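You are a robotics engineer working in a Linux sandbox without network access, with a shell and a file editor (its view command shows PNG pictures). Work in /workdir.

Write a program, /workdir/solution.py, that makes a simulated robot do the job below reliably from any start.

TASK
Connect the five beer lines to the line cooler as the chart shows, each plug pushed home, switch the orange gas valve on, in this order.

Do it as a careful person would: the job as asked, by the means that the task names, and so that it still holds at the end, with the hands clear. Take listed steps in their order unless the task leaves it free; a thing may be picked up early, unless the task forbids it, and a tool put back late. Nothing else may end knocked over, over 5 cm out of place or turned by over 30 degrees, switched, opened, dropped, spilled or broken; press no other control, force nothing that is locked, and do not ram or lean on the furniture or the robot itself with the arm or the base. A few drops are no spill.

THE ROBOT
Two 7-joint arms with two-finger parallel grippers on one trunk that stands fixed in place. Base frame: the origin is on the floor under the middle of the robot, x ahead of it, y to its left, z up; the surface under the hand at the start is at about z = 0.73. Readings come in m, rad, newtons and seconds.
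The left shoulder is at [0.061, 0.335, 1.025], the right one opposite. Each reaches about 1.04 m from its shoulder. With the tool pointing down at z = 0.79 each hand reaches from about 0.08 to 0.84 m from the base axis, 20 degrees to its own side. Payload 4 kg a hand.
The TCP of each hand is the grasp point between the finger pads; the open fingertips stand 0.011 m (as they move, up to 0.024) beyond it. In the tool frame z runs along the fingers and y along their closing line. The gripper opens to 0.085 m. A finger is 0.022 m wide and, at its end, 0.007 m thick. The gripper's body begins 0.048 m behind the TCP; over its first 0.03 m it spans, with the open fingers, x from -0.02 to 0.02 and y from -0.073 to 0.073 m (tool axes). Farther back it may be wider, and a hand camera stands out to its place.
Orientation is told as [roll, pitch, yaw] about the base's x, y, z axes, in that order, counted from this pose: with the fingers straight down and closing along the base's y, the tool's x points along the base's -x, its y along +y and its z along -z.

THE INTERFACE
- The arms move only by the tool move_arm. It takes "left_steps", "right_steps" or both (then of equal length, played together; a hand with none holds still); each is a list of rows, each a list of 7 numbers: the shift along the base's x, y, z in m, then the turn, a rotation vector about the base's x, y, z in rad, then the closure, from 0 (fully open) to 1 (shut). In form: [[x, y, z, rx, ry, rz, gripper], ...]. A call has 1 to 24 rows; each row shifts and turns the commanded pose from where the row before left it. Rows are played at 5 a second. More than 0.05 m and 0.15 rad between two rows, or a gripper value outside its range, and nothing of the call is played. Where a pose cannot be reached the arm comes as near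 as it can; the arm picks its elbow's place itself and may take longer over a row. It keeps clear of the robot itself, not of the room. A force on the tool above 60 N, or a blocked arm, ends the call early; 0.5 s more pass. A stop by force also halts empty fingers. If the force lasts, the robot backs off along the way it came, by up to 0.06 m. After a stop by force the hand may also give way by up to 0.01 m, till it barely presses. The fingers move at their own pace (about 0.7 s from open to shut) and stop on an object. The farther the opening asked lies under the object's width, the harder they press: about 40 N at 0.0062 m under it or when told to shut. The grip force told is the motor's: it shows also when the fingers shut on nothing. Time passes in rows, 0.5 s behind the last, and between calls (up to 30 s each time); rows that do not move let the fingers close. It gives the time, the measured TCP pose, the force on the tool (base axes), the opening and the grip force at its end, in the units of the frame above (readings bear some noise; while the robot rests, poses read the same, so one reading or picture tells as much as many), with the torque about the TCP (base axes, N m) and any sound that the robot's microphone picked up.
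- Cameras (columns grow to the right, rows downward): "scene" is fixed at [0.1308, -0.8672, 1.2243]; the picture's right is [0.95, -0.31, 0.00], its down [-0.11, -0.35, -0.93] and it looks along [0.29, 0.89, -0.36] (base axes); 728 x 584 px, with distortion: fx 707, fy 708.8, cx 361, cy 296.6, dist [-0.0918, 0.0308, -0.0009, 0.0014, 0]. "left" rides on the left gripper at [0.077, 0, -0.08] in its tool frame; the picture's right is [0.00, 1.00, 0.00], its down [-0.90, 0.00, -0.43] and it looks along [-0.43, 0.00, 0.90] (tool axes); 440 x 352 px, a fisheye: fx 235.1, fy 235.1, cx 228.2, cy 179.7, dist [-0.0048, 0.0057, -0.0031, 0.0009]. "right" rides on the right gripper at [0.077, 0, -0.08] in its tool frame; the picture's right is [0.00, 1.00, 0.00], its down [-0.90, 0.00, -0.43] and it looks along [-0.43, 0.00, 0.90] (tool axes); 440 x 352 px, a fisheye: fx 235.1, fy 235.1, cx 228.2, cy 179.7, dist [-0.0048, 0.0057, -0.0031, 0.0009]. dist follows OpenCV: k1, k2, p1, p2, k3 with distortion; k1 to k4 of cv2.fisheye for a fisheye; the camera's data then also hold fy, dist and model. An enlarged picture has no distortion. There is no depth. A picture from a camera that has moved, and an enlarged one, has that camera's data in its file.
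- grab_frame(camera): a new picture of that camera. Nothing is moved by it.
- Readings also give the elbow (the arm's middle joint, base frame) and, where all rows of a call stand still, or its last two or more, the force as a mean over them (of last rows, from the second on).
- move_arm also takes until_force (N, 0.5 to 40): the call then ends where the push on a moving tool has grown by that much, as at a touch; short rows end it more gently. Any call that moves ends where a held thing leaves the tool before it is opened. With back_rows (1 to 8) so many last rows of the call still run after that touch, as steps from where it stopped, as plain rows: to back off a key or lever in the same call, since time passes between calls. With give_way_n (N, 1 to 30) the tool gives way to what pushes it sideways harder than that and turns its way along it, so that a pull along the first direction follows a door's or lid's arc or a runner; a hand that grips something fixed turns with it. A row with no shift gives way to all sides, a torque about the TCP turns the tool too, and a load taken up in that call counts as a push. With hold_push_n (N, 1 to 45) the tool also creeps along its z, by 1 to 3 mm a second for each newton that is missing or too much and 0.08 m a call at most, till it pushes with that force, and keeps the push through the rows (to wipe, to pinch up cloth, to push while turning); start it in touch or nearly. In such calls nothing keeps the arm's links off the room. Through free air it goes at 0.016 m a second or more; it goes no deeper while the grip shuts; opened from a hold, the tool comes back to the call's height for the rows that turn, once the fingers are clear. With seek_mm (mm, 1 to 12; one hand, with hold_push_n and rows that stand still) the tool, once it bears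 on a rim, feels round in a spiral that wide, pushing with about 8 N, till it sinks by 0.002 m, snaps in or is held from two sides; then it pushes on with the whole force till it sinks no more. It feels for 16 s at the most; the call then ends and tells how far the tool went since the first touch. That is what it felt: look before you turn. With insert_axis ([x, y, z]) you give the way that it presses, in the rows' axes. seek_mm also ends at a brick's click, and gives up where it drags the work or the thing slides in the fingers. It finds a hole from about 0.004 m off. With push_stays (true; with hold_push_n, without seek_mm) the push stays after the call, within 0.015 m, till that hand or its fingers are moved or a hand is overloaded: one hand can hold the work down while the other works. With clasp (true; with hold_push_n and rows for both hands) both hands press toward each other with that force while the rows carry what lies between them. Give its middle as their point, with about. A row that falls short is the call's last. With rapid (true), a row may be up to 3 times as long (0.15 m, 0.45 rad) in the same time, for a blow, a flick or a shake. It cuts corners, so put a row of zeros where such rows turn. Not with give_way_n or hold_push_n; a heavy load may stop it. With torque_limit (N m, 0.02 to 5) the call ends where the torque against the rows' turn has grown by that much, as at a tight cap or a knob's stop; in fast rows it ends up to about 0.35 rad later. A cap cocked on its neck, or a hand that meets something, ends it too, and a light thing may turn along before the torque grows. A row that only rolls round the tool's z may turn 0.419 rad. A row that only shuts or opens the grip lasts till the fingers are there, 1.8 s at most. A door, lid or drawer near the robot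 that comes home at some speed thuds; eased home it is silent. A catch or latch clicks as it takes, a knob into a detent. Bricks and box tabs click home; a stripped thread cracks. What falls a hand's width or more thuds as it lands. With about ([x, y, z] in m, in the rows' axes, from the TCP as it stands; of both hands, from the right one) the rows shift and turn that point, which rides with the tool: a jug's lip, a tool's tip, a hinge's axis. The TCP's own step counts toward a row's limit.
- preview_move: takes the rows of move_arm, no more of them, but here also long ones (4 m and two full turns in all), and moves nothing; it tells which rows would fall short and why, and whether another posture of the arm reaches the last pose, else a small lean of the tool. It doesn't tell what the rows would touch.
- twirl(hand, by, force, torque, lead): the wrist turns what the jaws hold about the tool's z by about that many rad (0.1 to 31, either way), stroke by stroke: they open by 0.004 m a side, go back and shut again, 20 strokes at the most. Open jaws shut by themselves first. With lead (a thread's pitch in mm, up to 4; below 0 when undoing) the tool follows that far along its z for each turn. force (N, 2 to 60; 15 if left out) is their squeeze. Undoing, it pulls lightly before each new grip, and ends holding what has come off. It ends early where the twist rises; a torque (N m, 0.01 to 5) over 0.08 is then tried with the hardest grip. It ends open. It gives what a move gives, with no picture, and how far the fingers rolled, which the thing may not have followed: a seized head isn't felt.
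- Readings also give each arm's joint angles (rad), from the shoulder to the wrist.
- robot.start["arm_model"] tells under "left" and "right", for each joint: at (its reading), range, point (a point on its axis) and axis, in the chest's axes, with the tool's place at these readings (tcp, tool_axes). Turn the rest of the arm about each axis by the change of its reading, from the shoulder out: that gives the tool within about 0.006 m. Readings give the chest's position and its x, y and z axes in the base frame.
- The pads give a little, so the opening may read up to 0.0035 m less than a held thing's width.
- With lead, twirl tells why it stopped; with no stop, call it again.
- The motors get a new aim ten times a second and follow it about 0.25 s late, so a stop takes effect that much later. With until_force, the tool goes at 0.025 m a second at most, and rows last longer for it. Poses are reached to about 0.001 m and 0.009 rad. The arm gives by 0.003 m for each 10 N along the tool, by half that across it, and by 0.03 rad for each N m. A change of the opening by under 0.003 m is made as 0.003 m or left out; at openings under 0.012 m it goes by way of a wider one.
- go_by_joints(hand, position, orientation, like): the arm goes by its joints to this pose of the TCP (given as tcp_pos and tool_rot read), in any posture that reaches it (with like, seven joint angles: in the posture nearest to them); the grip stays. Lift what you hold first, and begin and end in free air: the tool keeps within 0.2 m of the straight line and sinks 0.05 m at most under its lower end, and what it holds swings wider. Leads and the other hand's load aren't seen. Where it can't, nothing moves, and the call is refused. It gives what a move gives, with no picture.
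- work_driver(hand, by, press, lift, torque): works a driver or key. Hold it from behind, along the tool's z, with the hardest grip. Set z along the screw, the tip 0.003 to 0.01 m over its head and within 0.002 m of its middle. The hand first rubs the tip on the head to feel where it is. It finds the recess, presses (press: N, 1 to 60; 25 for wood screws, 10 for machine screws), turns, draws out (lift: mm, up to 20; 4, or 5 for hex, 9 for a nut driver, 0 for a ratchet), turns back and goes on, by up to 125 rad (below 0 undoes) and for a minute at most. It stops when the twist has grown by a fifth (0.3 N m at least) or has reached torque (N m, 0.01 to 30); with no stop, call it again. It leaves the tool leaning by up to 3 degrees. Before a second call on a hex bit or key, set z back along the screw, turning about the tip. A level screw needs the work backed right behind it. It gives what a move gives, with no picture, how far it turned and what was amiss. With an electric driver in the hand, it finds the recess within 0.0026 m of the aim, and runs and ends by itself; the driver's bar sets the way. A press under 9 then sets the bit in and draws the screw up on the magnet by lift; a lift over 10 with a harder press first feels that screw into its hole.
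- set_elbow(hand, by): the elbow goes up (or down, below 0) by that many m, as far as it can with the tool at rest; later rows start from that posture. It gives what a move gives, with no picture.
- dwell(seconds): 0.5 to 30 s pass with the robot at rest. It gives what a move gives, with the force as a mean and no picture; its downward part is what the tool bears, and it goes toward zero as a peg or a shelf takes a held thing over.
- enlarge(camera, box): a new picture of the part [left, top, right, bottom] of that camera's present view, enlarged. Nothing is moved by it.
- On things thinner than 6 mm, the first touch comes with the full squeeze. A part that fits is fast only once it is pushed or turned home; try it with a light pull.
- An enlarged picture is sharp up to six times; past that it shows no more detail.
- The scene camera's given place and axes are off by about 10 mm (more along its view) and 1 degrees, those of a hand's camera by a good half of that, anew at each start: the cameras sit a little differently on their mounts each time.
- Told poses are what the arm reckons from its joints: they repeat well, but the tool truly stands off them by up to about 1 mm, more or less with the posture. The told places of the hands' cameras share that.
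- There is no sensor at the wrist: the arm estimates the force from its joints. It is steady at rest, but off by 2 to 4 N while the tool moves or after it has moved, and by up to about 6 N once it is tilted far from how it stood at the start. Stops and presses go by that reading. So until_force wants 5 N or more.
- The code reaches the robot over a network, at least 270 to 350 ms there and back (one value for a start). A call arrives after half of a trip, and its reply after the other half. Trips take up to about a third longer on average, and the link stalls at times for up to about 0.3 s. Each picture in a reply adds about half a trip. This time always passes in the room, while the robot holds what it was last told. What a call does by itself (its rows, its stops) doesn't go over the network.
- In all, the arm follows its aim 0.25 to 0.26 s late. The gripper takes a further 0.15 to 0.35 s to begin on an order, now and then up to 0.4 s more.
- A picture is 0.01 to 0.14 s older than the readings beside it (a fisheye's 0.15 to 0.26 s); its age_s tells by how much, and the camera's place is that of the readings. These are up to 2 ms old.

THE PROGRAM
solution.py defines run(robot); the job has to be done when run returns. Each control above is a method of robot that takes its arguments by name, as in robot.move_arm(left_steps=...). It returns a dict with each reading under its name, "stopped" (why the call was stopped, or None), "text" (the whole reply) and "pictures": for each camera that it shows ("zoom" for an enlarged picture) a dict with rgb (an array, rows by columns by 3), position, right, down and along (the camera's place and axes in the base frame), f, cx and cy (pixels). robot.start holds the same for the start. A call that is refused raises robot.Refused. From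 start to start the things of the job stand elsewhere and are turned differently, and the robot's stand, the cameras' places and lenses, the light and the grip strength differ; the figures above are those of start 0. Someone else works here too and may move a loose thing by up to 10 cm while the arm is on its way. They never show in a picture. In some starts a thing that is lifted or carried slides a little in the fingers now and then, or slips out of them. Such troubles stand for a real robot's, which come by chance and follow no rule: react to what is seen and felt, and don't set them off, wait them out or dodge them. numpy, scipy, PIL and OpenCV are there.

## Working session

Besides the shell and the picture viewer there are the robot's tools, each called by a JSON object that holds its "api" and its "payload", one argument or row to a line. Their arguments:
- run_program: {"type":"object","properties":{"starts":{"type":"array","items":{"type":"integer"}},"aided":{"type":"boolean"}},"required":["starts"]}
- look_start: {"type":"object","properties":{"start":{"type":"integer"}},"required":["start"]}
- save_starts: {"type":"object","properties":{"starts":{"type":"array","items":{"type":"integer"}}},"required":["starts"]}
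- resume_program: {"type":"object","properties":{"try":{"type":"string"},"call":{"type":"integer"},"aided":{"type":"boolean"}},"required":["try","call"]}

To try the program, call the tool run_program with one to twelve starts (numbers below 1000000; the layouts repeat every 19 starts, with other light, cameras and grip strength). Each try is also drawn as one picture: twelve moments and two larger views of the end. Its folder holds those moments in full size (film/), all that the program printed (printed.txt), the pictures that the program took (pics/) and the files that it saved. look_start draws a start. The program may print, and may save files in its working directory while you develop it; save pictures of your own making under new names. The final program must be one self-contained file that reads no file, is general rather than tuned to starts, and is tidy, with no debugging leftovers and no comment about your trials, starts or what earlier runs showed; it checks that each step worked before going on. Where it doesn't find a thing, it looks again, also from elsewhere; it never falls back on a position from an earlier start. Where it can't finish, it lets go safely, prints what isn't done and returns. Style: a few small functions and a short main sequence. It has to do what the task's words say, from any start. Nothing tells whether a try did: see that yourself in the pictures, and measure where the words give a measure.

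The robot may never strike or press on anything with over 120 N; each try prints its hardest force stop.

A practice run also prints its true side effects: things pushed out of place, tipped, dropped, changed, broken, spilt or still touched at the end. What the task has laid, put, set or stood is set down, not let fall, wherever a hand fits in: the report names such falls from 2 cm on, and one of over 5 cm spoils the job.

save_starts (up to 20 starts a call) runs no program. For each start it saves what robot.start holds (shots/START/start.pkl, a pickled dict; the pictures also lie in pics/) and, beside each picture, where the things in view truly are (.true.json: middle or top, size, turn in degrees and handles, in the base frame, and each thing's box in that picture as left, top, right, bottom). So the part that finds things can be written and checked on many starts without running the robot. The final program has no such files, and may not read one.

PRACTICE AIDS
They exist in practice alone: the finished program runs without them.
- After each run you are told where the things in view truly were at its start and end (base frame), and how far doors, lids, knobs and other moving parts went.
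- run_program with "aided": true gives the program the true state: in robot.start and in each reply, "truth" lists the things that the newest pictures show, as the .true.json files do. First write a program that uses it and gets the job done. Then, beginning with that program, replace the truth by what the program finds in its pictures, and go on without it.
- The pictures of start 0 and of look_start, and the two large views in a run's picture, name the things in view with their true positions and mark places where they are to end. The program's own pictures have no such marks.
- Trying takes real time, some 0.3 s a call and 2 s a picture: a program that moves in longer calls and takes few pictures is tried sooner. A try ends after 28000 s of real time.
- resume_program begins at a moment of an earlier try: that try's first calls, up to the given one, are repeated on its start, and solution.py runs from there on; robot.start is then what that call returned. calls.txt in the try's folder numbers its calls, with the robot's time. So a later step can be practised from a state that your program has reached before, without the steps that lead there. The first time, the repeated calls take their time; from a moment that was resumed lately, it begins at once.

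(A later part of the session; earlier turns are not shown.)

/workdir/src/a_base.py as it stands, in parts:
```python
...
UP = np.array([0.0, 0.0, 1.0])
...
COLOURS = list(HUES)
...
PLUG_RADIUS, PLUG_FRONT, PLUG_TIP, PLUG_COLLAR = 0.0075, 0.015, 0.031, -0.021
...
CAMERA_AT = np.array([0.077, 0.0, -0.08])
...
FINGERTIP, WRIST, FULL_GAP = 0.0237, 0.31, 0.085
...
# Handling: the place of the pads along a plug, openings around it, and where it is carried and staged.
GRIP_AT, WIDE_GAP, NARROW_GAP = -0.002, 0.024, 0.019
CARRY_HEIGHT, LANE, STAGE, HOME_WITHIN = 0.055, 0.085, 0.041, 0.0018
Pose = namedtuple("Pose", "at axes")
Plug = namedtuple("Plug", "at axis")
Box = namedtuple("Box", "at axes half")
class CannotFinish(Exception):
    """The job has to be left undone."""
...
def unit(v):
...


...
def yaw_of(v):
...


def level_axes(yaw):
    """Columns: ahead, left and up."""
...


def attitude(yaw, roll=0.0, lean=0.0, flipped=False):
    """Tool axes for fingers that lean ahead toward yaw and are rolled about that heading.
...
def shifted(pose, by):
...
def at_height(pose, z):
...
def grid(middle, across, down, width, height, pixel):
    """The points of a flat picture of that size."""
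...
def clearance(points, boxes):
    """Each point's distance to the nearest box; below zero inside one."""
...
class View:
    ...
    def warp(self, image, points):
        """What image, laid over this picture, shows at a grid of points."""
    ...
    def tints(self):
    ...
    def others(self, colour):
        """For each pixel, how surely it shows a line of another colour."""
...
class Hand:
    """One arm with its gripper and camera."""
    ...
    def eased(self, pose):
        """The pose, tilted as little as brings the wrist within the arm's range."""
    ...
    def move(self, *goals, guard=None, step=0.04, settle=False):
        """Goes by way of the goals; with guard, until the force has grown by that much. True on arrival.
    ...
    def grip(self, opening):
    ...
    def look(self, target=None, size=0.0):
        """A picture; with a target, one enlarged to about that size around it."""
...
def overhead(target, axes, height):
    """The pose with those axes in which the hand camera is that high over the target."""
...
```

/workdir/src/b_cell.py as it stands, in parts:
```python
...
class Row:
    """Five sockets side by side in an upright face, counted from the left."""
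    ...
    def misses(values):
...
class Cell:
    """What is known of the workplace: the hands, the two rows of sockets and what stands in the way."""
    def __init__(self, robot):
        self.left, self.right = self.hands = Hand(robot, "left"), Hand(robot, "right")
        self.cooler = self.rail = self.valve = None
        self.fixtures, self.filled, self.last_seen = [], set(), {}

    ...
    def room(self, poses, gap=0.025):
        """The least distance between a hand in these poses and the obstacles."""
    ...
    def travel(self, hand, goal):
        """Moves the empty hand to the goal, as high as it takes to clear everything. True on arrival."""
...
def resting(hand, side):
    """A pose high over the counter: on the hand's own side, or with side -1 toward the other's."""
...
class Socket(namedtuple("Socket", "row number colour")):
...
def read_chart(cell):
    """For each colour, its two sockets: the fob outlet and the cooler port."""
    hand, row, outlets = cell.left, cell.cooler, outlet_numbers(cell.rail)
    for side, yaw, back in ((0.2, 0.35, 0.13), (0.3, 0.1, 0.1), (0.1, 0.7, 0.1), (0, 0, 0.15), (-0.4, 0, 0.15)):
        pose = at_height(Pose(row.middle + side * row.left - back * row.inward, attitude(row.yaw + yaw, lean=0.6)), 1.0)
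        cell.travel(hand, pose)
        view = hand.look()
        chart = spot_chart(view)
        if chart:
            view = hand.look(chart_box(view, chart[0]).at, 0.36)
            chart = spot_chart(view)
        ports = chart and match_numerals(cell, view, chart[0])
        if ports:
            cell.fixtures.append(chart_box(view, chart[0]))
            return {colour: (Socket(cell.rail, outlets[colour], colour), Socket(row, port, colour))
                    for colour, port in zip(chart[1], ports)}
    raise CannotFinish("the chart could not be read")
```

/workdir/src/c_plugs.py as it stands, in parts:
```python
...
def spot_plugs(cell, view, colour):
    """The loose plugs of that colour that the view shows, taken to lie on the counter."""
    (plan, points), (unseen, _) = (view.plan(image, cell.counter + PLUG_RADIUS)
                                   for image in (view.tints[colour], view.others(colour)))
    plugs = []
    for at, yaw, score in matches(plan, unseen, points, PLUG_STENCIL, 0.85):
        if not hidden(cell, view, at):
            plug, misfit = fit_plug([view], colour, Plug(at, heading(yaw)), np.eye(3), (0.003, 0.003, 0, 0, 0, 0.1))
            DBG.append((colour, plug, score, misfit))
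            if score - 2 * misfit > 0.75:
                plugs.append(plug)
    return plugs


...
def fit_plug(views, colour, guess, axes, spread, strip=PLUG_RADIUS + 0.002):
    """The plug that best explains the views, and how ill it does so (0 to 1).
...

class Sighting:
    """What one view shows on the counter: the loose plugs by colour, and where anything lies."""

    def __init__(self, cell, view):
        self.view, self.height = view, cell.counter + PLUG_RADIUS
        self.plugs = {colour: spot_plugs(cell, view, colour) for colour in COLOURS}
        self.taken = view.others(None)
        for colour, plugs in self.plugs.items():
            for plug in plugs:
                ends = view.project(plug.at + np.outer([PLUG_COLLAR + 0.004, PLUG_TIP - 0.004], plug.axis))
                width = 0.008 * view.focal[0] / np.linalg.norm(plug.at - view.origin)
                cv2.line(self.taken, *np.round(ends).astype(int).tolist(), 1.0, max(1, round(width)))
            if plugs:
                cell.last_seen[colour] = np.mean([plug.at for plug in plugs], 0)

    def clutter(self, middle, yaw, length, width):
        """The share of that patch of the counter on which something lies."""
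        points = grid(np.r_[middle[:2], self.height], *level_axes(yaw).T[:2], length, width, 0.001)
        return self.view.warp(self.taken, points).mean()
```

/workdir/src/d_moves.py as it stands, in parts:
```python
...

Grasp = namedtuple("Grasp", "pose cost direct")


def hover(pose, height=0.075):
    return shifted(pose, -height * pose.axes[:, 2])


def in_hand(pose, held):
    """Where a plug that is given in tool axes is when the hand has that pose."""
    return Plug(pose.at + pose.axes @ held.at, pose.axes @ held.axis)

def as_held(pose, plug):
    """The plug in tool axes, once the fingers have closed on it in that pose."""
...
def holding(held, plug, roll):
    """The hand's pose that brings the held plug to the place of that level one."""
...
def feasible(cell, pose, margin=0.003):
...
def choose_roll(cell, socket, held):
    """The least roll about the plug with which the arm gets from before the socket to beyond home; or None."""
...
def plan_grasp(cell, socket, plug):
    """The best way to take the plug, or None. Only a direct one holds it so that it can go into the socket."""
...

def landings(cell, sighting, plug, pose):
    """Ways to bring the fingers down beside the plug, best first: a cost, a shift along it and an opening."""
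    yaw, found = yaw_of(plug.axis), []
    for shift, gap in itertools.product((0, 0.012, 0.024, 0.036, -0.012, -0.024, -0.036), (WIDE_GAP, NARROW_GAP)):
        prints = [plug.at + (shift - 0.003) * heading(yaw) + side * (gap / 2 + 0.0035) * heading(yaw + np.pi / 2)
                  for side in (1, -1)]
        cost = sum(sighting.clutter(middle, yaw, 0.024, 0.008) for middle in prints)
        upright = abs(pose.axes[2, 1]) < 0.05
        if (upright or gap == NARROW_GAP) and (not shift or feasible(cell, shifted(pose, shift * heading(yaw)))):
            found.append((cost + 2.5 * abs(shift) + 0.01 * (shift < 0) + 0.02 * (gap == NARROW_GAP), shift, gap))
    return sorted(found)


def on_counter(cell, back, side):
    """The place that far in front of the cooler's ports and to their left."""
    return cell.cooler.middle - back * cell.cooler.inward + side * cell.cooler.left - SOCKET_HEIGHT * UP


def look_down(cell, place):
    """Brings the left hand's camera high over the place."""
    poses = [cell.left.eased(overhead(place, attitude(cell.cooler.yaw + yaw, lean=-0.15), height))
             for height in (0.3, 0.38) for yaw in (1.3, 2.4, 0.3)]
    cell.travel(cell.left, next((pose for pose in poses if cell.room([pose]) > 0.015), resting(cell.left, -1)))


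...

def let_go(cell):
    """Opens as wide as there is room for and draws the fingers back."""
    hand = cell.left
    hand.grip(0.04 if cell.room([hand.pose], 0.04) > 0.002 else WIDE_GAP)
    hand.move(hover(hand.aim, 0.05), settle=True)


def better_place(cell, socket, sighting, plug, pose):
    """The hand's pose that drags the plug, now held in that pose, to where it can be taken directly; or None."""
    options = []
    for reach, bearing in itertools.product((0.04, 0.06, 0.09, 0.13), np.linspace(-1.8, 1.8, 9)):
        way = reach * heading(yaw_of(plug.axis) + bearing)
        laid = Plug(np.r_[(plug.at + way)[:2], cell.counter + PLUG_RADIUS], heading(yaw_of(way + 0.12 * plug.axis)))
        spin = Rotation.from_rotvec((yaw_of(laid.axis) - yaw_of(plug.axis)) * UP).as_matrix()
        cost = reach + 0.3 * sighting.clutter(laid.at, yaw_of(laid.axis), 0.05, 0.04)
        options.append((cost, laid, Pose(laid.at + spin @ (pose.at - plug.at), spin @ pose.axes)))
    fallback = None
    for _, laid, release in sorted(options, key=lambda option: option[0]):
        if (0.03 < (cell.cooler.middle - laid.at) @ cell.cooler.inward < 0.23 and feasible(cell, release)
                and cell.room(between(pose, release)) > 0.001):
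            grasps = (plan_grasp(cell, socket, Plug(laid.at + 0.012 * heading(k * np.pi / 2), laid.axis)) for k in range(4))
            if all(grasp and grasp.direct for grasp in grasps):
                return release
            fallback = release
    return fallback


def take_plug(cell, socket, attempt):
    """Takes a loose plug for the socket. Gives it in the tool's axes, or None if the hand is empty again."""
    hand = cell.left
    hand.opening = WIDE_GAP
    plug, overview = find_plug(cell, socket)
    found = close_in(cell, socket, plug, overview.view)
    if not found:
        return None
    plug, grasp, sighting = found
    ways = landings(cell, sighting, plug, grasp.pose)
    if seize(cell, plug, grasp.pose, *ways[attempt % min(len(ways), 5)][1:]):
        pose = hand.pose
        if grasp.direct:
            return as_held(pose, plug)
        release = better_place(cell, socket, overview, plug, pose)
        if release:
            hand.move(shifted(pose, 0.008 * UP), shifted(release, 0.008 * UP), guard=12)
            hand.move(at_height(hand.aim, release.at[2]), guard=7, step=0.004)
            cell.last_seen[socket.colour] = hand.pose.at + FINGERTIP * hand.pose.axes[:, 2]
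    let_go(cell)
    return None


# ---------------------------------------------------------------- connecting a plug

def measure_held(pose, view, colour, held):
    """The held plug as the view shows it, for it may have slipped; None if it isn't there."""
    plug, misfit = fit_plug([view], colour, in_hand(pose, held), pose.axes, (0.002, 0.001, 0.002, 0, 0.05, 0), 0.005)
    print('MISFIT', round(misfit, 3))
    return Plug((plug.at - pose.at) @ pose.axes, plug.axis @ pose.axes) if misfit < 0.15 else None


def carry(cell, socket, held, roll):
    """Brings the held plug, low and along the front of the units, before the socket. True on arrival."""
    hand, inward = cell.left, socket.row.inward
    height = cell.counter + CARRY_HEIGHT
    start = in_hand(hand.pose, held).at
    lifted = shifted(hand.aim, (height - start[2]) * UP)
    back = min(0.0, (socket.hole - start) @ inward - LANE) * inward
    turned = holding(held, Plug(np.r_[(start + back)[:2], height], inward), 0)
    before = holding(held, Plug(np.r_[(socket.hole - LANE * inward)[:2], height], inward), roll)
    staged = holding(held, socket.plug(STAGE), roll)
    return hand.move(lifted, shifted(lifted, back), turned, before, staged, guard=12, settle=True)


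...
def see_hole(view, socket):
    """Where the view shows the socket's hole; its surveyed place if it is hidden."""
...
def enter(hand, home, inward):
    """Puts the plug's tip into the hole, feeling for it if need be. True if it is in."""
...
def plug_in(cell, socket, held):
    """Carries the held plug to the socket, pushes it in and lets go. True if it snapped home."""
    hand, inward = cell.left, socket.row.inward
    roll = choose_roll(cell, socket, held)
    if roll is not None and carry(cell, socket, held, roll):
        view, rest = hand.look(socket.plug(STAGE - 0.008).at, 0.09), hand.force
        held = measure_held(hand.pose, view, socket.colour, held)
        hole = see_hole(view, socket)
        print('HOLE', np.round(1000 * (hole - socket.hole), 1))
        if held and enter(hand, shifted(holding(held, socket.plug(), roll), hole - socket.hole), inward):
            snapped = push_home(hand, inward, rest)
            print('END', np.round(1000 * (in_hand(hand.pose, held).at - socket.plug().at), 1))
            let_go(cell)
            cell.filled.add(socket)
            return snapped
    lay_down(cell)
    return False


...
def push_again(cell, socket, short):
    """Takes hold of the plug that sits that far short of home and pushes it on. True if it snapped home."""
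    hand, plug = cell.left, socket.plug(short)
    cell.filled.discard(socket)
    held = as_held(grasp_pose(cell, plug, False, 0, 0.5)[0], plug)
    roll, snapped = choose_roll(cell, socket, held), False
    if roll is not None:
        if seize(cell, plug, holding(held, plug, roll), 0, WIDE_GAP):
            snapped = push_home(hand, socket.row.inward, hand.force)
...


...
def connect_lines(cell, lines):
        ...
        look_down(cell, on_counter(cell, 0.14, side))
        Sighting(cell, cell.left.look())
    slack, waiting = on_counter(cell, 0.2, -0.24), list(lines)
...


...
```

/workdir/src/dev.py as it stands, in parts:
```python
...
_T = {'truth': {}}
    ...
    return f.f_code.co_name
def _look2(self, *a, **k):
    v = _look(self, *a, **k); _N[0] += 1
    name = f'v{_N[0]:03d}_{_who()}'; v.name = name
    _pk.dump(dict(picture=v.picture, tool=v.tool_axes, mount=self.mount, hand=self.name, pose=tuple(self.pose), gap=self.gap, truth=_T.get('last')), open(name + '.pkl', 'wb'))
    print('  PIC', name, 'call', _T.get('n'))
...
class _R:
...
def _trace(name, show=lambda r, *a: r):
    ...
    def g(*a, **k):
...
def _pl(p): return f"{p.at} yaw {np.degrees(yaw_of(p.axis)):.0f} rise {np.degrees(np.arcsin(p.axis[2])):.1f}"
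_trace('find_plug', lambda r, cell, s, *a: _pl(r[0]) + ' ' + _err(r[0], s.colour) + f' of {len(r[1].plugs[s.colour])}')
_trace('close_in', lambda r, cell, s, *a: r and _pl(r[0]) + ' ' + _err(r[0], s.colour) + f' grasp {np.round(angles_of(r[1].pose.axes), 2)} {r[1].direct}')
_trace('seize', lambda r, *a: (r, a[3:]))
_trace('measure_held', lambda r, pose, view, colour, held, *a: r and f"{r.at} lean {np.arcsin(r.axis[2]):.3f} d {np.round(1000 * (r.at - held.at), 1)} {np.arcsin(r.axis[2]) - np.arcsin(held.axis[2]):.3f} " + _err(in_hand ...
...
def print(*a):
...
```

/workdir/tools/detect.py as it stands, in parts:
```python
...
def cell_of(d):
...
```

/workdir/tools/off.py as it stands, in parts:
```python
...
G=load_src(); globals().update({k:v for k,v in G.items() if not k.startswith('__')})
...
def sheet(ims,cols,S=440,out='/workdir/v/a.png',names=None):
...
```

```bash
cd /workdir; python3 - <<'E'
p='src/c_plugs.py'; s=open(p).read()
s=s.replace("score - 2 * misfit > 0.75","score - 2 * misfit > 0.78")
old=s[s.index("class Sighting"):]
new='''def sight_plugs(cell, view):
    """The loose plugs that the view shows, by colour; the cell remembers where they were."""
    plugs = {colour: spot_plugs(cell, view, colour) for colour in COLOURS}
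    cell.last_seen.update({colour: np.mean([plug.at for plug in found], 0) for colour, found in plugs.items() if found})
    return plugs


def crowding(views, colour, points):
    """How surely something of that colour is at each point of a grid: no view sees through it."""
    free = []
    for view in views:
        ray = (points - view.origin) @ view.tool_axes
        below_fingers = ray[..., 2] * (CAMERA_AT[0] - 0.011) > -ray[..., 0] * (FINGERTIP - CAMERA_AT[2])
        free.append(view.warp(1 - view.tints[colour], points) * below_fingers)
    return 1 - np.max(free, 0)
'''
s=s.replace(old,new)
open(p,'w').write(s)

p='src/d_moves.py'; s=open(p).read()
old=s[s.index("def landings"):s.index("def on_counter")]
new='''def obstruction(cell, views, colour, plug, pose, neighbours):
    """Places round the plug (along it, aside), and how surely something lies there or hangs over them.

    Over is meant the way that the fingers come.
    """
    along, aside = (part.ravel() for part in np.meshgrid(np.arange(-0.06, 0.05, 0.002), np.arange(-0.054, 0.055, 0.002)))
    floor = plug.at + np.c_[along, aside] @ level_axes(yaw_of(plug.axis)).T[:2]
    heights = np.arange(0.002, 0.056, 0.003)
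    points = floor + (cell.counter + heights - plug.at[2])[:, None, None] * pose.axes[:, 2] / pose.axes[2, 2]
    taken = np.max([crowding(views, name, points) * ((name != colour) | (np.abs(aside) > 0.009)) for name in COLOURS], 0)
    boxes = [Box(other.at + 0.005 * other.axis, level_axes(yaw_of(other.axis)), np.array([0.026, 0.006, 0.02]))
             for other in neighbours if np.linalg.norm(other.at - plug.at) > 0.01]
    lying = np.maximum(taken[heights < 0.016].max(0), clearance(floor, boxes) < 0)
    return along, aside, lying, taken[heights > 0.018].max(0)


def landings(cell, views, colour, plug, pose, neighbours):
    """Ways to bring the fingers down beside the plug, best first."""
    along, aside, lying, hanging = obstruction(cell, views, colour, plug, pose, neighbours)
    ahead, left, _ = level_axes(yaw_of(plug.axis)).T
    gaps = (WIDE_GAP, NARROW_GAP) if abs(pose.axes[2, 1]) < 0.05 else (NARROW_GAP,)
    found = []
    for shift, side in itertools.product((0, -0.012, -0.024, -0.036, 0.012, 0.024, 0.036), (0, 0.03, -0.03)):
        way = Landing(0, shift * ahead, side * left, 0)
        if (shift or side) and not all(feasible(cell, other) for other in way.poses(pose)):
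            continue
        beside = np.abs(along - GRIP_AT - shift) < 0.0125
        for gap in gaps:
            cost = (2 * lying[beside & (np.abs(np.abs(aside) - gap / 2 - 0.0035) < 0.004)].mean()
                    + 3 * hanging[beside & (np.abs(aside - side) < gap / 2 + 0.008)].mean()
                    + 2.5 * abs(shift) + 4 * abs(side) + 0.02 * (shift > 0) + 0.02 * (gap == NARROW_GAP))
            found.append(way._replace(cost=cost, gap=gap))
    return sorted(found, key=lambda way: way.cost)


'''
s=s.replace(old,new)
s=s.replace('''Grasp = namedtuple("Grasp", "pose cost direct")
''','''Grasp = namedtuple("Grasp", "pose cost direct")


class Landing(namedtuple("Landing", "cost shift side gap")):
    """A way to a grasp: down at the side, across just over the plug, down beside it, and along it by the shift."""

    def poses(self, grasp):
        down = shifted(grasp, self.shift)
        return shifted(hover(down, 0.0175), self.side), hover(down, 0.0175), down
''')
old=s[s.index("def look_down"):s.index("def let_go")]
new='''def look_down(cell, place, turn=0):
    """Brings the left hand's camera high over the place; turn picks one of several ways to stand."""
    poses = [cell.left.eased(overhead(place, attitude(cell.cooler.yaw + yaw, lean=-0.15), height))
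             for height in (0.3, 0.38) for yaw in np.roll((1.3, 2.4, 0.3), turn)]
    cell.travel(cell.left, next((pose for pose in poses if cell.room([pose]) > 0.015), resting(cell.left, -1)))


def failures(cell, plug):
    """How often the hand has come away empty from where the plug lies."""
    return sum(np.linalg.norm(place - plug.at) < 0.012 for place in cell.misses)


def difficulty(cell, socket, view, plug, neighbours):
    """What it would cost to take that plug; of a line's two, the one farther from the sockets should go first."""
    grasp = plan_grasp(cell, socket, plug)
    if not grasp:
        return np.inf
    landing = landings(cell, [view], socket.colour, plug, grasp.pose, neighbours)[0]
    return grasp.cost + landing.cost + 0.4 * failures(cell, plug) + 5 * (plug.at - socket.hole) @ socket.row.inward


def find_plug(cell, socket, turn):
    """Looks down on the counter, first where the line was last seen, for its plug that is easiest to take.

    Gives it, the view and all loose plugs in that.
    """
    places = [on_counter(cell, back, side)
              for back, side in itertools.product((0.13, 0.04, 0.22), (-0.25, -0.05, 0.15, -0.43, 0.3))]
    if socket.colour in cell.last_seen:
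        places.sort(key=lambda place: np.linalg.norm(place - cell.last_seen[socket.colour]))
        places.insert(0, cell.last_seen[socket.colour])
    for place in places:
        look_down(cell, place, turn)
        for target in (place, None):
            view = cell.left.look(target, 0.36)
            plugs = sight_plugs(cell, view)
            neighbours = sum(plugs.values(), [])
            costs = [difficulty(cell, socket, view, plug, neighbours) for plug in plugs[socket.colour]]
            if min(costs, default=np.inf) < np.inf:
                return plugs[socket.colour][np.argmin(costs)], view, neighbours
    raise CannotFinish(f"no loose {socket.colour} plug was found within reach")


def close_in(cell, socket, plug, view):
    """Hovers over the plug and measures it from two views. Gives it, its grasp and those views, or None."""
    hand, colour = cell.left, socket.colour
    for _ in range(3):
        grasp = plan_grasp(cell, socket, plug)
        if not grasp or not cell.travel(hand, hover(grasp.pose)):
            return None
        views = [view, hand.look(plug.at, 0.15)]
        fitted, misfit = fit_plug(views, colour, plug, level_axes(yaw_of(plug.axis)), (0.003, 0.002, 0.001, 0, 0.03, 0.05))
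        print('MISFIT2', round(misfit, 3))
        if misfit < 0.13 and fitted.at[2] > cell.counter + PLUG_RADIUS - 0.002:
            plug = Plug(np.maximum(fitted.at, (-1, -1, cell.counter + PLUG_RADIUS)), fitted.axis)
            grasp = plan_grasp(cell, socket, plug)
            return grasp and (plug, grasp, views)
        seen = spot_plugs(cell, views[1], colour)
        if not seen:
            return (plug, grasp, [view]) if failures(cell, plug) else None
        plug, view = min(seen, key=lambda other: np.linalg.norm(other.at - plug.at)), views[1]
    return None


def seize(cell, pose, landing):
    """Goes that way to the pose and closes. True if that holds one plug."""
    hand, (entry, over, down) = cell.left, landing.poses(pose)
    hand.opening = landing.gap
    cell.travel(hand, hover(entry, 0.04))
    if not hand.move(entry, over, down, guard=7, step=0.004) and np.linalg.norm(hand.pose.at - down.at) > 0.005:
        return False
    if landing.shift.any():
        hand.move(at_height(pose, max(pose.at[2], hand.pose.at[2]) + 0.0005), guard=10)
    if np.linalg.norm(hand.pose.at - pose.at) > 0.0055:
        return False
    hand.grip(0)
    return 0.012 < hand.gap < 0.0172


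'''
s=s.replace(old,new)
s=s.replace("def better_place(cell, socket, sighting, plug, pose):","def better_place(cell, socket, view, plug, pose):")
s=s.replace("        cost = reach + 0.3 * sighting.clutter(laid.at, yaw_of(laid.axis), 0.05, 0.04)\n","        patch = grid(laid.at, *level_axes(yaw_of(laid.axis)).T[:2], 0.05, 0.04, 0.002)\n        cost = reach + 0.3 * view.warp(view.others(None), patch).mean()\n")
old=s[s.index("def take_plug"):s.index("# ---------------------------------------------------------------- connecting a plug")]
new='''def move_aside(cell, socket, view, plug):
    """Drags the plug, which is held but can't go into the socket like that, to a better place."""
    hand, pose = cell.left, cell.left.pose
    release = better_place(cell, socket, view, plug, pose)
    if release:
        hand.move(shifted(pose, 0.008 * UP), shifted(release, 0.008 * UP), guard=12)
        hand.move(at_height(hand.aim, release.at[2]), guard=7, step=0.004)
        cell.last_seen[socket.colour] = hand.pose.at + FINGERTIP * hand.pose.axes[:, 2]


def take_plug(cell, socket, attempt):
    """Takes a loose plug for the socket. Gives it in the tool's axes, or None if the hand is empty again."""
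    hand = cell.left
    hand.opening = WIDE_GAP
    plug, overview, neighbours = find_plug(cell, socket, attempt // 2)
    found = close_in(cell, socket, plug, overview)
    if found:
        plug, grasp, views = found
        ways = landings(cell, views, socket.colour, plug, grasp.pose, neighbours)
        print('WAYS', [(round(w.cost, 2), round(w.shift @ plug.axis, 3), round(np.cross(plug.axis, w.side)[2], 3), w.gap) for w in ways[:4]])
        if seize(cell, grasp.pose, ways[failures(cell, plug) % len(ways)]):
            if grasp.direct:
                return as_held(hand.pose, plug)
            move_aside(cell, socket, overview, plug)
        let_go(cell)
    cell.misses.append(plug.at)
    return None


'''
s=s.replace(old,new)
old=s[s.index("def measure_held"):s.index("def carry")]
new='''def measure_held(pose, view, colour, held):
    """The held plug as the view shows it, for it may have slipped, mostly along itself; None if it isn't there."""
    plug = in_hand(pose, held)
    axes = np.column_stack([plug.axis, pose.axes[:, 1], np.cross(plug.axis, pose.axes[:, 1])])
    fits = [fit_plug([view], colour, Plug(plug.at + slip * plug.axis, plug.axis), axes,
                     (0.004, 0.001, 0.0005, 0, 0.05, 0), 0.005) for slip in (0, 0.008, -0.008)]
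    print('MISFIT', [round(f[1], 3) for f in fits])
    plug, misfit = min(fits, key=lambda fit: fit[1] + 2 * np.linalg.norm(fit[0].at - plug.at))
    return Plug((plug.at - pose.at) @ pose.axes, plug.axis @ pose.axes) if misfit < 0.15 else None


'''
s=s.replace(old,new)
s=s.replace('''        hole = see_hole(view, socket)
        print('HOLE', np.round(1000 * (hole - socket.hole), 1))
        if held and enter(''','''        hole, roll = see_hole(view, socket), held and choose_roll(cell, socket, held)
        print('HOLE', np.round(1000 * (hole - socket.hole), 1), roll)
        if roll is not None and enter(''')
s=s.replace("if seize(cell, plug, holding(held, plug, roll), 0, WIDE_GAP):","if seize(cell, holding(held, plug, roll), Landing(0, np.zeros(3), np.zeros(3), WIDE_GAP)):")
s=s.replace("        Sighting(cell, cell.left.look())","        sight_plugs(cell, cell.left.look())")
open(p,'w').write(s)

p='src/b_cell.py'; s=open(p).read()
s=s.replace("self.fixtures, self.filled, self.last_seen = [], set(), {}","self.fixtures, self.filled, self.last_seen, self.misses = [], set(), {}, []")
s=s.replace("(Socket(cell.rail, outlets[colour], colour), Socket(row, port, colour))","(Socket(row, port, colour), Socket(cell.rail, outlets[colour], colour))").replace("the fob outlet and the cooler port.","the cooler port and the fob outlet.")
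open(p,'w').write(s)
p='src/a_base.py'; s=open(p).read()
s=s.replace("GRIP_AT, WIDE_GAP, NARROW_GAP = -0.002,","GRIP_AT, WIDE_GAP, NARROW_GAP = -0.003,")
open(p,'w').write(s)
p='src/dev.py'; s=open(p).read()
s=s.replace(""" + f' of {len(r[1].plugs[s.colour])}')""",")")
s=s.replace("_trace('seize', lambda r, *a: (r, a[3:]))","_trace('seize', lambda r, *a: r)")
s=s.replace("truth=_T.get('last'))","truth=_T.get('last'), cell=_state())")
s=s.replace("def _look2","""_cinit = Cell.__init__
def _cinit2(self, robot): _cinit(self, robot); _T['cell'] = self
Cell.__init__ = _cinit2
def _state():
    c = _T['cell']
    if c.rail is None or c.cooler is None: return None
    return dict(rows=[(r.middle, r.yaw, r.pitch) for r in (c.cooler, c.rail)], fixtures=[tuple(b) for b in c.fixtures], filled=[(s.row is c.rail, s.number, s.colour) for s in c.filled], shoulders=[h.shoulder for h in c.hands], mounts=[h.mount for h in c.hands], valve=c.valve and tuple(c.valve), last_seen=dict(c.last_seen))
def _look2""")
open(p,'w').write(s)
E
cat >> tools/off.py <<'E'
def cell_from(v):
    s=v.d['cell']; c=Cell.__new__(Cell); c.cooler,c.rail=[Row(*r) for r in s['rows']]; c.fixtures=[Box(*b) for b in s['fixtures']]
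    c.filled={Socket(c.rail if r else c.cooler,n,col) for r,n,col in s['filled']}; c.last_seen={}; c.misses=[]
    c.left,c.right=c.hands=[Hand.__new__(Hand) for _ in range(2)]
    for h,sh in zip(c.hands,s['shoulders']): h.shoulder=sh
    return c
E
cat > tools/held.py <<'E'
import sys,time; sys.path.insert(0,'/workdir/tools')
from off import *
import off,re
off.G['print']=lambda *a:None
E_=[]
for r in sys.argv[1:]:
    for f in sorted(glob.glob(f'/workdir/runs/{r}/v*plug_in.pkl')):
        v=view(f); pose=Pose(*v.d['pose'])
        t=min([x for x in v.d['truth'] if x['name'].endswith(' plug')],key=lambda x:np.linalg.norm(pose.at+.02*pose.axes[:,2]-x['centre']))
        col=t['name'].split()[0]; ax=np.array([1.,0,0])@pose.axes*(1,0,1); held=Plug(np.array([0.002*np.sign(ax[0]),0,0.0212]),unit(ax))
        t0=time.time(); h=measure_held(pose,v,col,held)
        if h is None: print(r,v.name,'none'); continue
        p=in_hand(pose,h); g=in_hand(pose,held); e=1000*(p.at+.005*p.axis-t['centre']); E_.append(e)
        print(r,v.name,col,'guess err',np.round(1000*(g.at+.005*g.axis-t['centre']),1),'fit err',np.round(e,1),'rise',round(np.degrees(np.arcsin(p.axis[2])),1),'tilt',t['tilt'],round(time.time()-t0,1))
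print(np.mean(E_,0),np.std(E_,0))
E
python3 tools/held.py 011_start0 011_start8
```

```text
011_start0 v024_plug_in.pkl red guess err [-0.4 -0.9 -0.2] fit err [-0.7 -0.8 -0.2] rise 0.0 tilt 91 0.2
011_start0 v027_plug_in.pkl red guess err [-1.3 -0.9 -0.7] fit err [-0.3 -0.6 -0.6] rise 0.5 tilt 91 0.2
011_start0 v030_plug_in.pkl green guess err [-0.6 -0.8 -1. ] fit err [-0.3 -0.8 -0.7] rise 0.3 tilt 91 0.2
011_start8 v023_plug_in.pkl red guess err [ 1.  -0.4 -0.1] fit err [ 0.1  0.1 -0.2] rise 1.2 tilt 91 0.2
011_start8 v028_plug_in.pkl red guess err [-0.5  0.  -2.3] fit err [ 3.5  0.4 -1.6] rise 2.7 tilt 92 0.2
011_start8 v031_plug_in.pkl green guess err [-0.5 -0.1 -0.5] fit err [-0.1  0.2 -0.4] rise 0.5 tilt 91 0.2
011_start8 v034_plug_in.pkl green guess err [ 0.2  0.4 -0.5] fit err [ 0.6  0.5 -0.4] rise 0.5 tilt 91 0.2
011_start8 v037_plug_in.pkl yellow guess err [-10.6  -0.2  -1.6] fit err [ 2.   0.3 -1.2] rise -0.2 tilt 90 0.2
011_start8 v040_plug_in.pkl yellow guess err [ 0.8 -0.3 -3.8] fit err [ 6.2 -0.3 -3.4] rise -0.5 tilt 88 0.2
011_start8 v043_plug_in.pkl purple guess err [-0.5  0.3 -0.7] fit err [-0.2  0.6 -0.7] rise 0.1 tilt 91 0.2
011_start8 v048_plug_in.pkl purple guess err [ 0.5 -0.5  1. ] fit err [ 0.  -0.6  0.6] rise -1.4 tilt 89 0.2
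011_start8 v051_plug_in.pkl blue guess err [-0.7 -0.4  0.5] fit err [-1.5 -0.1  0.3] rise 0.3 tilt 91 0.2
011_start8 v056_plug_in.pkl blue guess err [ 1.7 -0.5  1.5] fit err [-2.9 -0.3  1.8] rise 4.8 tilt 98 0.2
[ 0.4955 -0.0965 -0.5058] [2.2036 0.4747 1.1703]
```

```bash
cd /workdir; sed -i 's/(0.004, 0.001, 0.0005, 0, 0.05, 0), 0.005) for slip/(0.003, 0.001, 0.0014, 0, 0.05, 0), 0.005) for slip/' src/d_moves.py; python3 tools/held.py 011_start0 011_start8; python3 - <<'E'
import sys; sys.path.insert(0,'/workdir/tools'); sys.path.insert(0,'/workdir')
from off import *
import time
sys.argv=['x']
from detect import cell_of
for r,a,b,col in (('011_start0',31,32,'green'),('011_start8',24,25,'red'),('011_start8',35,36,'yellow'),('011_start8',54,55,'blue'),('011_start8',57,58,'blue'),('011_start8',49,50,'blue')):
    c=cell_of('/workdir/runs/'+r); c.left=Hand.__new__(Hand); c.left.shoulder=np.array([.061,.335,1.025]); c.misses=[]
    v1,v2=view(f'/workdir/runs/{r}/v0{a}'),view(f'/workdir/runs/{r}/v0{b}')
    t=time.time(); ps=sight_plugs(c,v1); nb=sum(ps.values(),[]); hp=Pose(*v2.d['pose']); plug=min(ps[col],key=lambda p:np.linalg.norm(p.at-hp.at-.095*hp.axes[:,2]))
    s=Socket(c.rail,2,col); g=plan_grasp(c,s,plug); t1=time.time()
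    f,m=fit_plug([v1,v2],col,plug,level_axes(yaw_of(plug.axis)),(0.003, 0.002, 0.001, 0, 0.03, 0.05))
    for vs in ([v1],[v1,v2]):
        ways=landings(c,vs,col,f,g.pose,nb)
        print(r,a,round(m,3),[(round(float(w.cost), 2), round(float(w.shift @ plug.axis), 3), round(float(np.cross(plug.axis, w.side)[2]), 3), w.gap) for w in ways[:3]],round(t1-t,1),round(time.time()-t1,1))
    al,asd,ly,hg=obstruction(c,[v1,v2],col,f,g.pose,nb)
    globals().setdefault('ims',[]).extend([v2.rgb[::-1,::-1],255*np.dstack([hg.reshape(55,-1),ly.reshape(55,-1),((abs(asd)<.0075)&(abs(al)<.015)).reshape(55,-1)]).transpose(1,0,2)[::-1,::-1]])
sheet(ims,6,260)
E
```

```text
011_start0 v024_plug_in.pkl red guess err [-0.4 -0.9 -0.2] fit err [-0.7 -0.8 -0.2] rise 0.1 tilt 91 0.2
011_start0 v027_plug_in.pkl red guess err [-1.3 -0.9 -0.7] fit err [-0.9 -0.6 -0.3] rise 0.3 tilt 91 0.2
011_start0 v030_plug_in.pkl green guess err [-0.6 -0.8 -1. ] fit err [-0.3 -0.8 -0.6] rise 0.4 tilt 91 0.2
011_start8 v023_plug_in.pkl red guess err [ 1.  -0.4 -0.1] fit err [-0.3  0.1 -0. ] rise 0.9 tilt 91 0.2
011_start8 v028_plug_in.pkl red guess err [-0.5  0.  -2.3] fit err [ 1.4  0.3 -0.5] rise 2.1 tilt 92 0.2
011_start8 v031_plug_in.pkl green guess err [-0.5 -0.1 -0.5] fit err [-0.5  0.2 -0.2] rise 0.4 tilt 91 0.2
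011_start8 v034_plug_in.pkl green guess err [ 0.2  0.4 -0.5] fit err [ 0.2  0.5 -0.2] rise 0.4 tilt 91 0.2
011_start8 v037_plug_in.pkl yellow guess err [-10.6  -0.2  -1.6] fit err [-3.4  0.3  1.2] rise -1.6 tilt 90 0.2
011_start8 v040_plug_in.pkl yellow guess err [ 0.8 -0.3 -3.8] fit err [ 4.1 -0.3 -2.3] rise -1.0 tilt 88 0.2
011_start8 v043_plug_in.pkl purple guess err [-0.5  0.3 -0.7] fit err [-0.6  0.6 -0.5] rise -0.0 tilt 91 0.2
011_start8 v048_plug_in.pkl purple guess err [ 0.5 -0.5  1. ] fit err [-0.1 -0.6  0.6] rise -1.5 tilt 89 0.2
011_start8 v051_plug_in.pkl blue guess err [-0.7 -0.4  0.5] fit err [-1.5 -0.1  0.2] rise 0.2 tilt 91 0.2
011_start8 v056_plug_in.pkl blue guess err [ 1.7 -0.5  1.5] fit err [-1.9 -0.3  1.4] rise 5.3 tilt 98 0.2
[-0.3471 -0.1104 -0.1034] [1.6682 0.4721 0.8724]
011_start0 31 0.032 [(0.19, -0.012, 0.03, 0.024), (0.33, -0.012, 0.03, 0.019), (0.39, -0.024, 0.03, 0.024)] 2.0 0.2
011_start0 31 0.032 [(0.13, 0.0, -0.03, 0.024), (0.17, -0.012, 0.03, 0.024), (0.18, 0.0, 0.03, 0.024)] 2.0 0.3
011_start8 24 0.034 [(0.2, -0.036, 0.0, 0.024), (0.21, -0.036, -0.03, 0.024), (0.23, -0.036, 0.03, 0.019)] 1.3 0.2
011_start8 24 0.034 [(0.09, -0.036, 0.0, 0.024), (0.11, -0.036, 0.0, 0.019), (0.21, -0.036, 0.03, 0.024)] 1.3 0.3
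011_start8 35 0.088 [(0.44, -0.024, 0.03, 0.019), (0.53, -0.024, 0.03, 0.024), (0.66, 0.036, 0.0, 0.019)] 1.4 0.2
011_start8 35 0.088 [(0.17, -0.024, 0.0, 0.019), (0.18, -0.024, 0.0, 0.024), (0.22, -0.036, 0.0, 0.024)] 1.4 0.3
011_start8 54 0.069 [(1.8, 0.036, 0.03, 0.019), (2.17, 0.012, 0.0, 0.019), (2.34, 0.024, 0.0, 0.019)] 2.4 0.2
011_start8 54 0.069 [(1.26, 0.036, 0.03, 0.019), (1.35, -0.012, 0.0, 0.019), (1.36, 0.0, 0.0, 0.019)] 2.4 0.2
011_start8 57 0.047 [(0.11, 0.036, 0.0, 0.024), (0.13, 0.036, 0.0, 0.019), (0.23, 0.036, 0.03, 0.024)] 1.4 0.2
011_start8 57 0.047 [(0.11, 0.036, 0.0, 0.024), (0.13, 0.036, 0.0, 0.019), (0.19, -0.012, 0.0, 0.019)] 1.4 0.3
011_start8 49 0.04 [(0.14, 0.0, 0.03, 0.019), (0.17, 0.0, 0.0, 0.019), (0.19, 0.012, 0.03, 0.019)] 2.7 0.2
011_start8 49 0.04 [(0.09, 0.0, 0.0, 0.019), (0.14, 0.0, 0.03, 0.019), (0.19, 0.012, 0.03, 0.019)] 2.7 0.3
```

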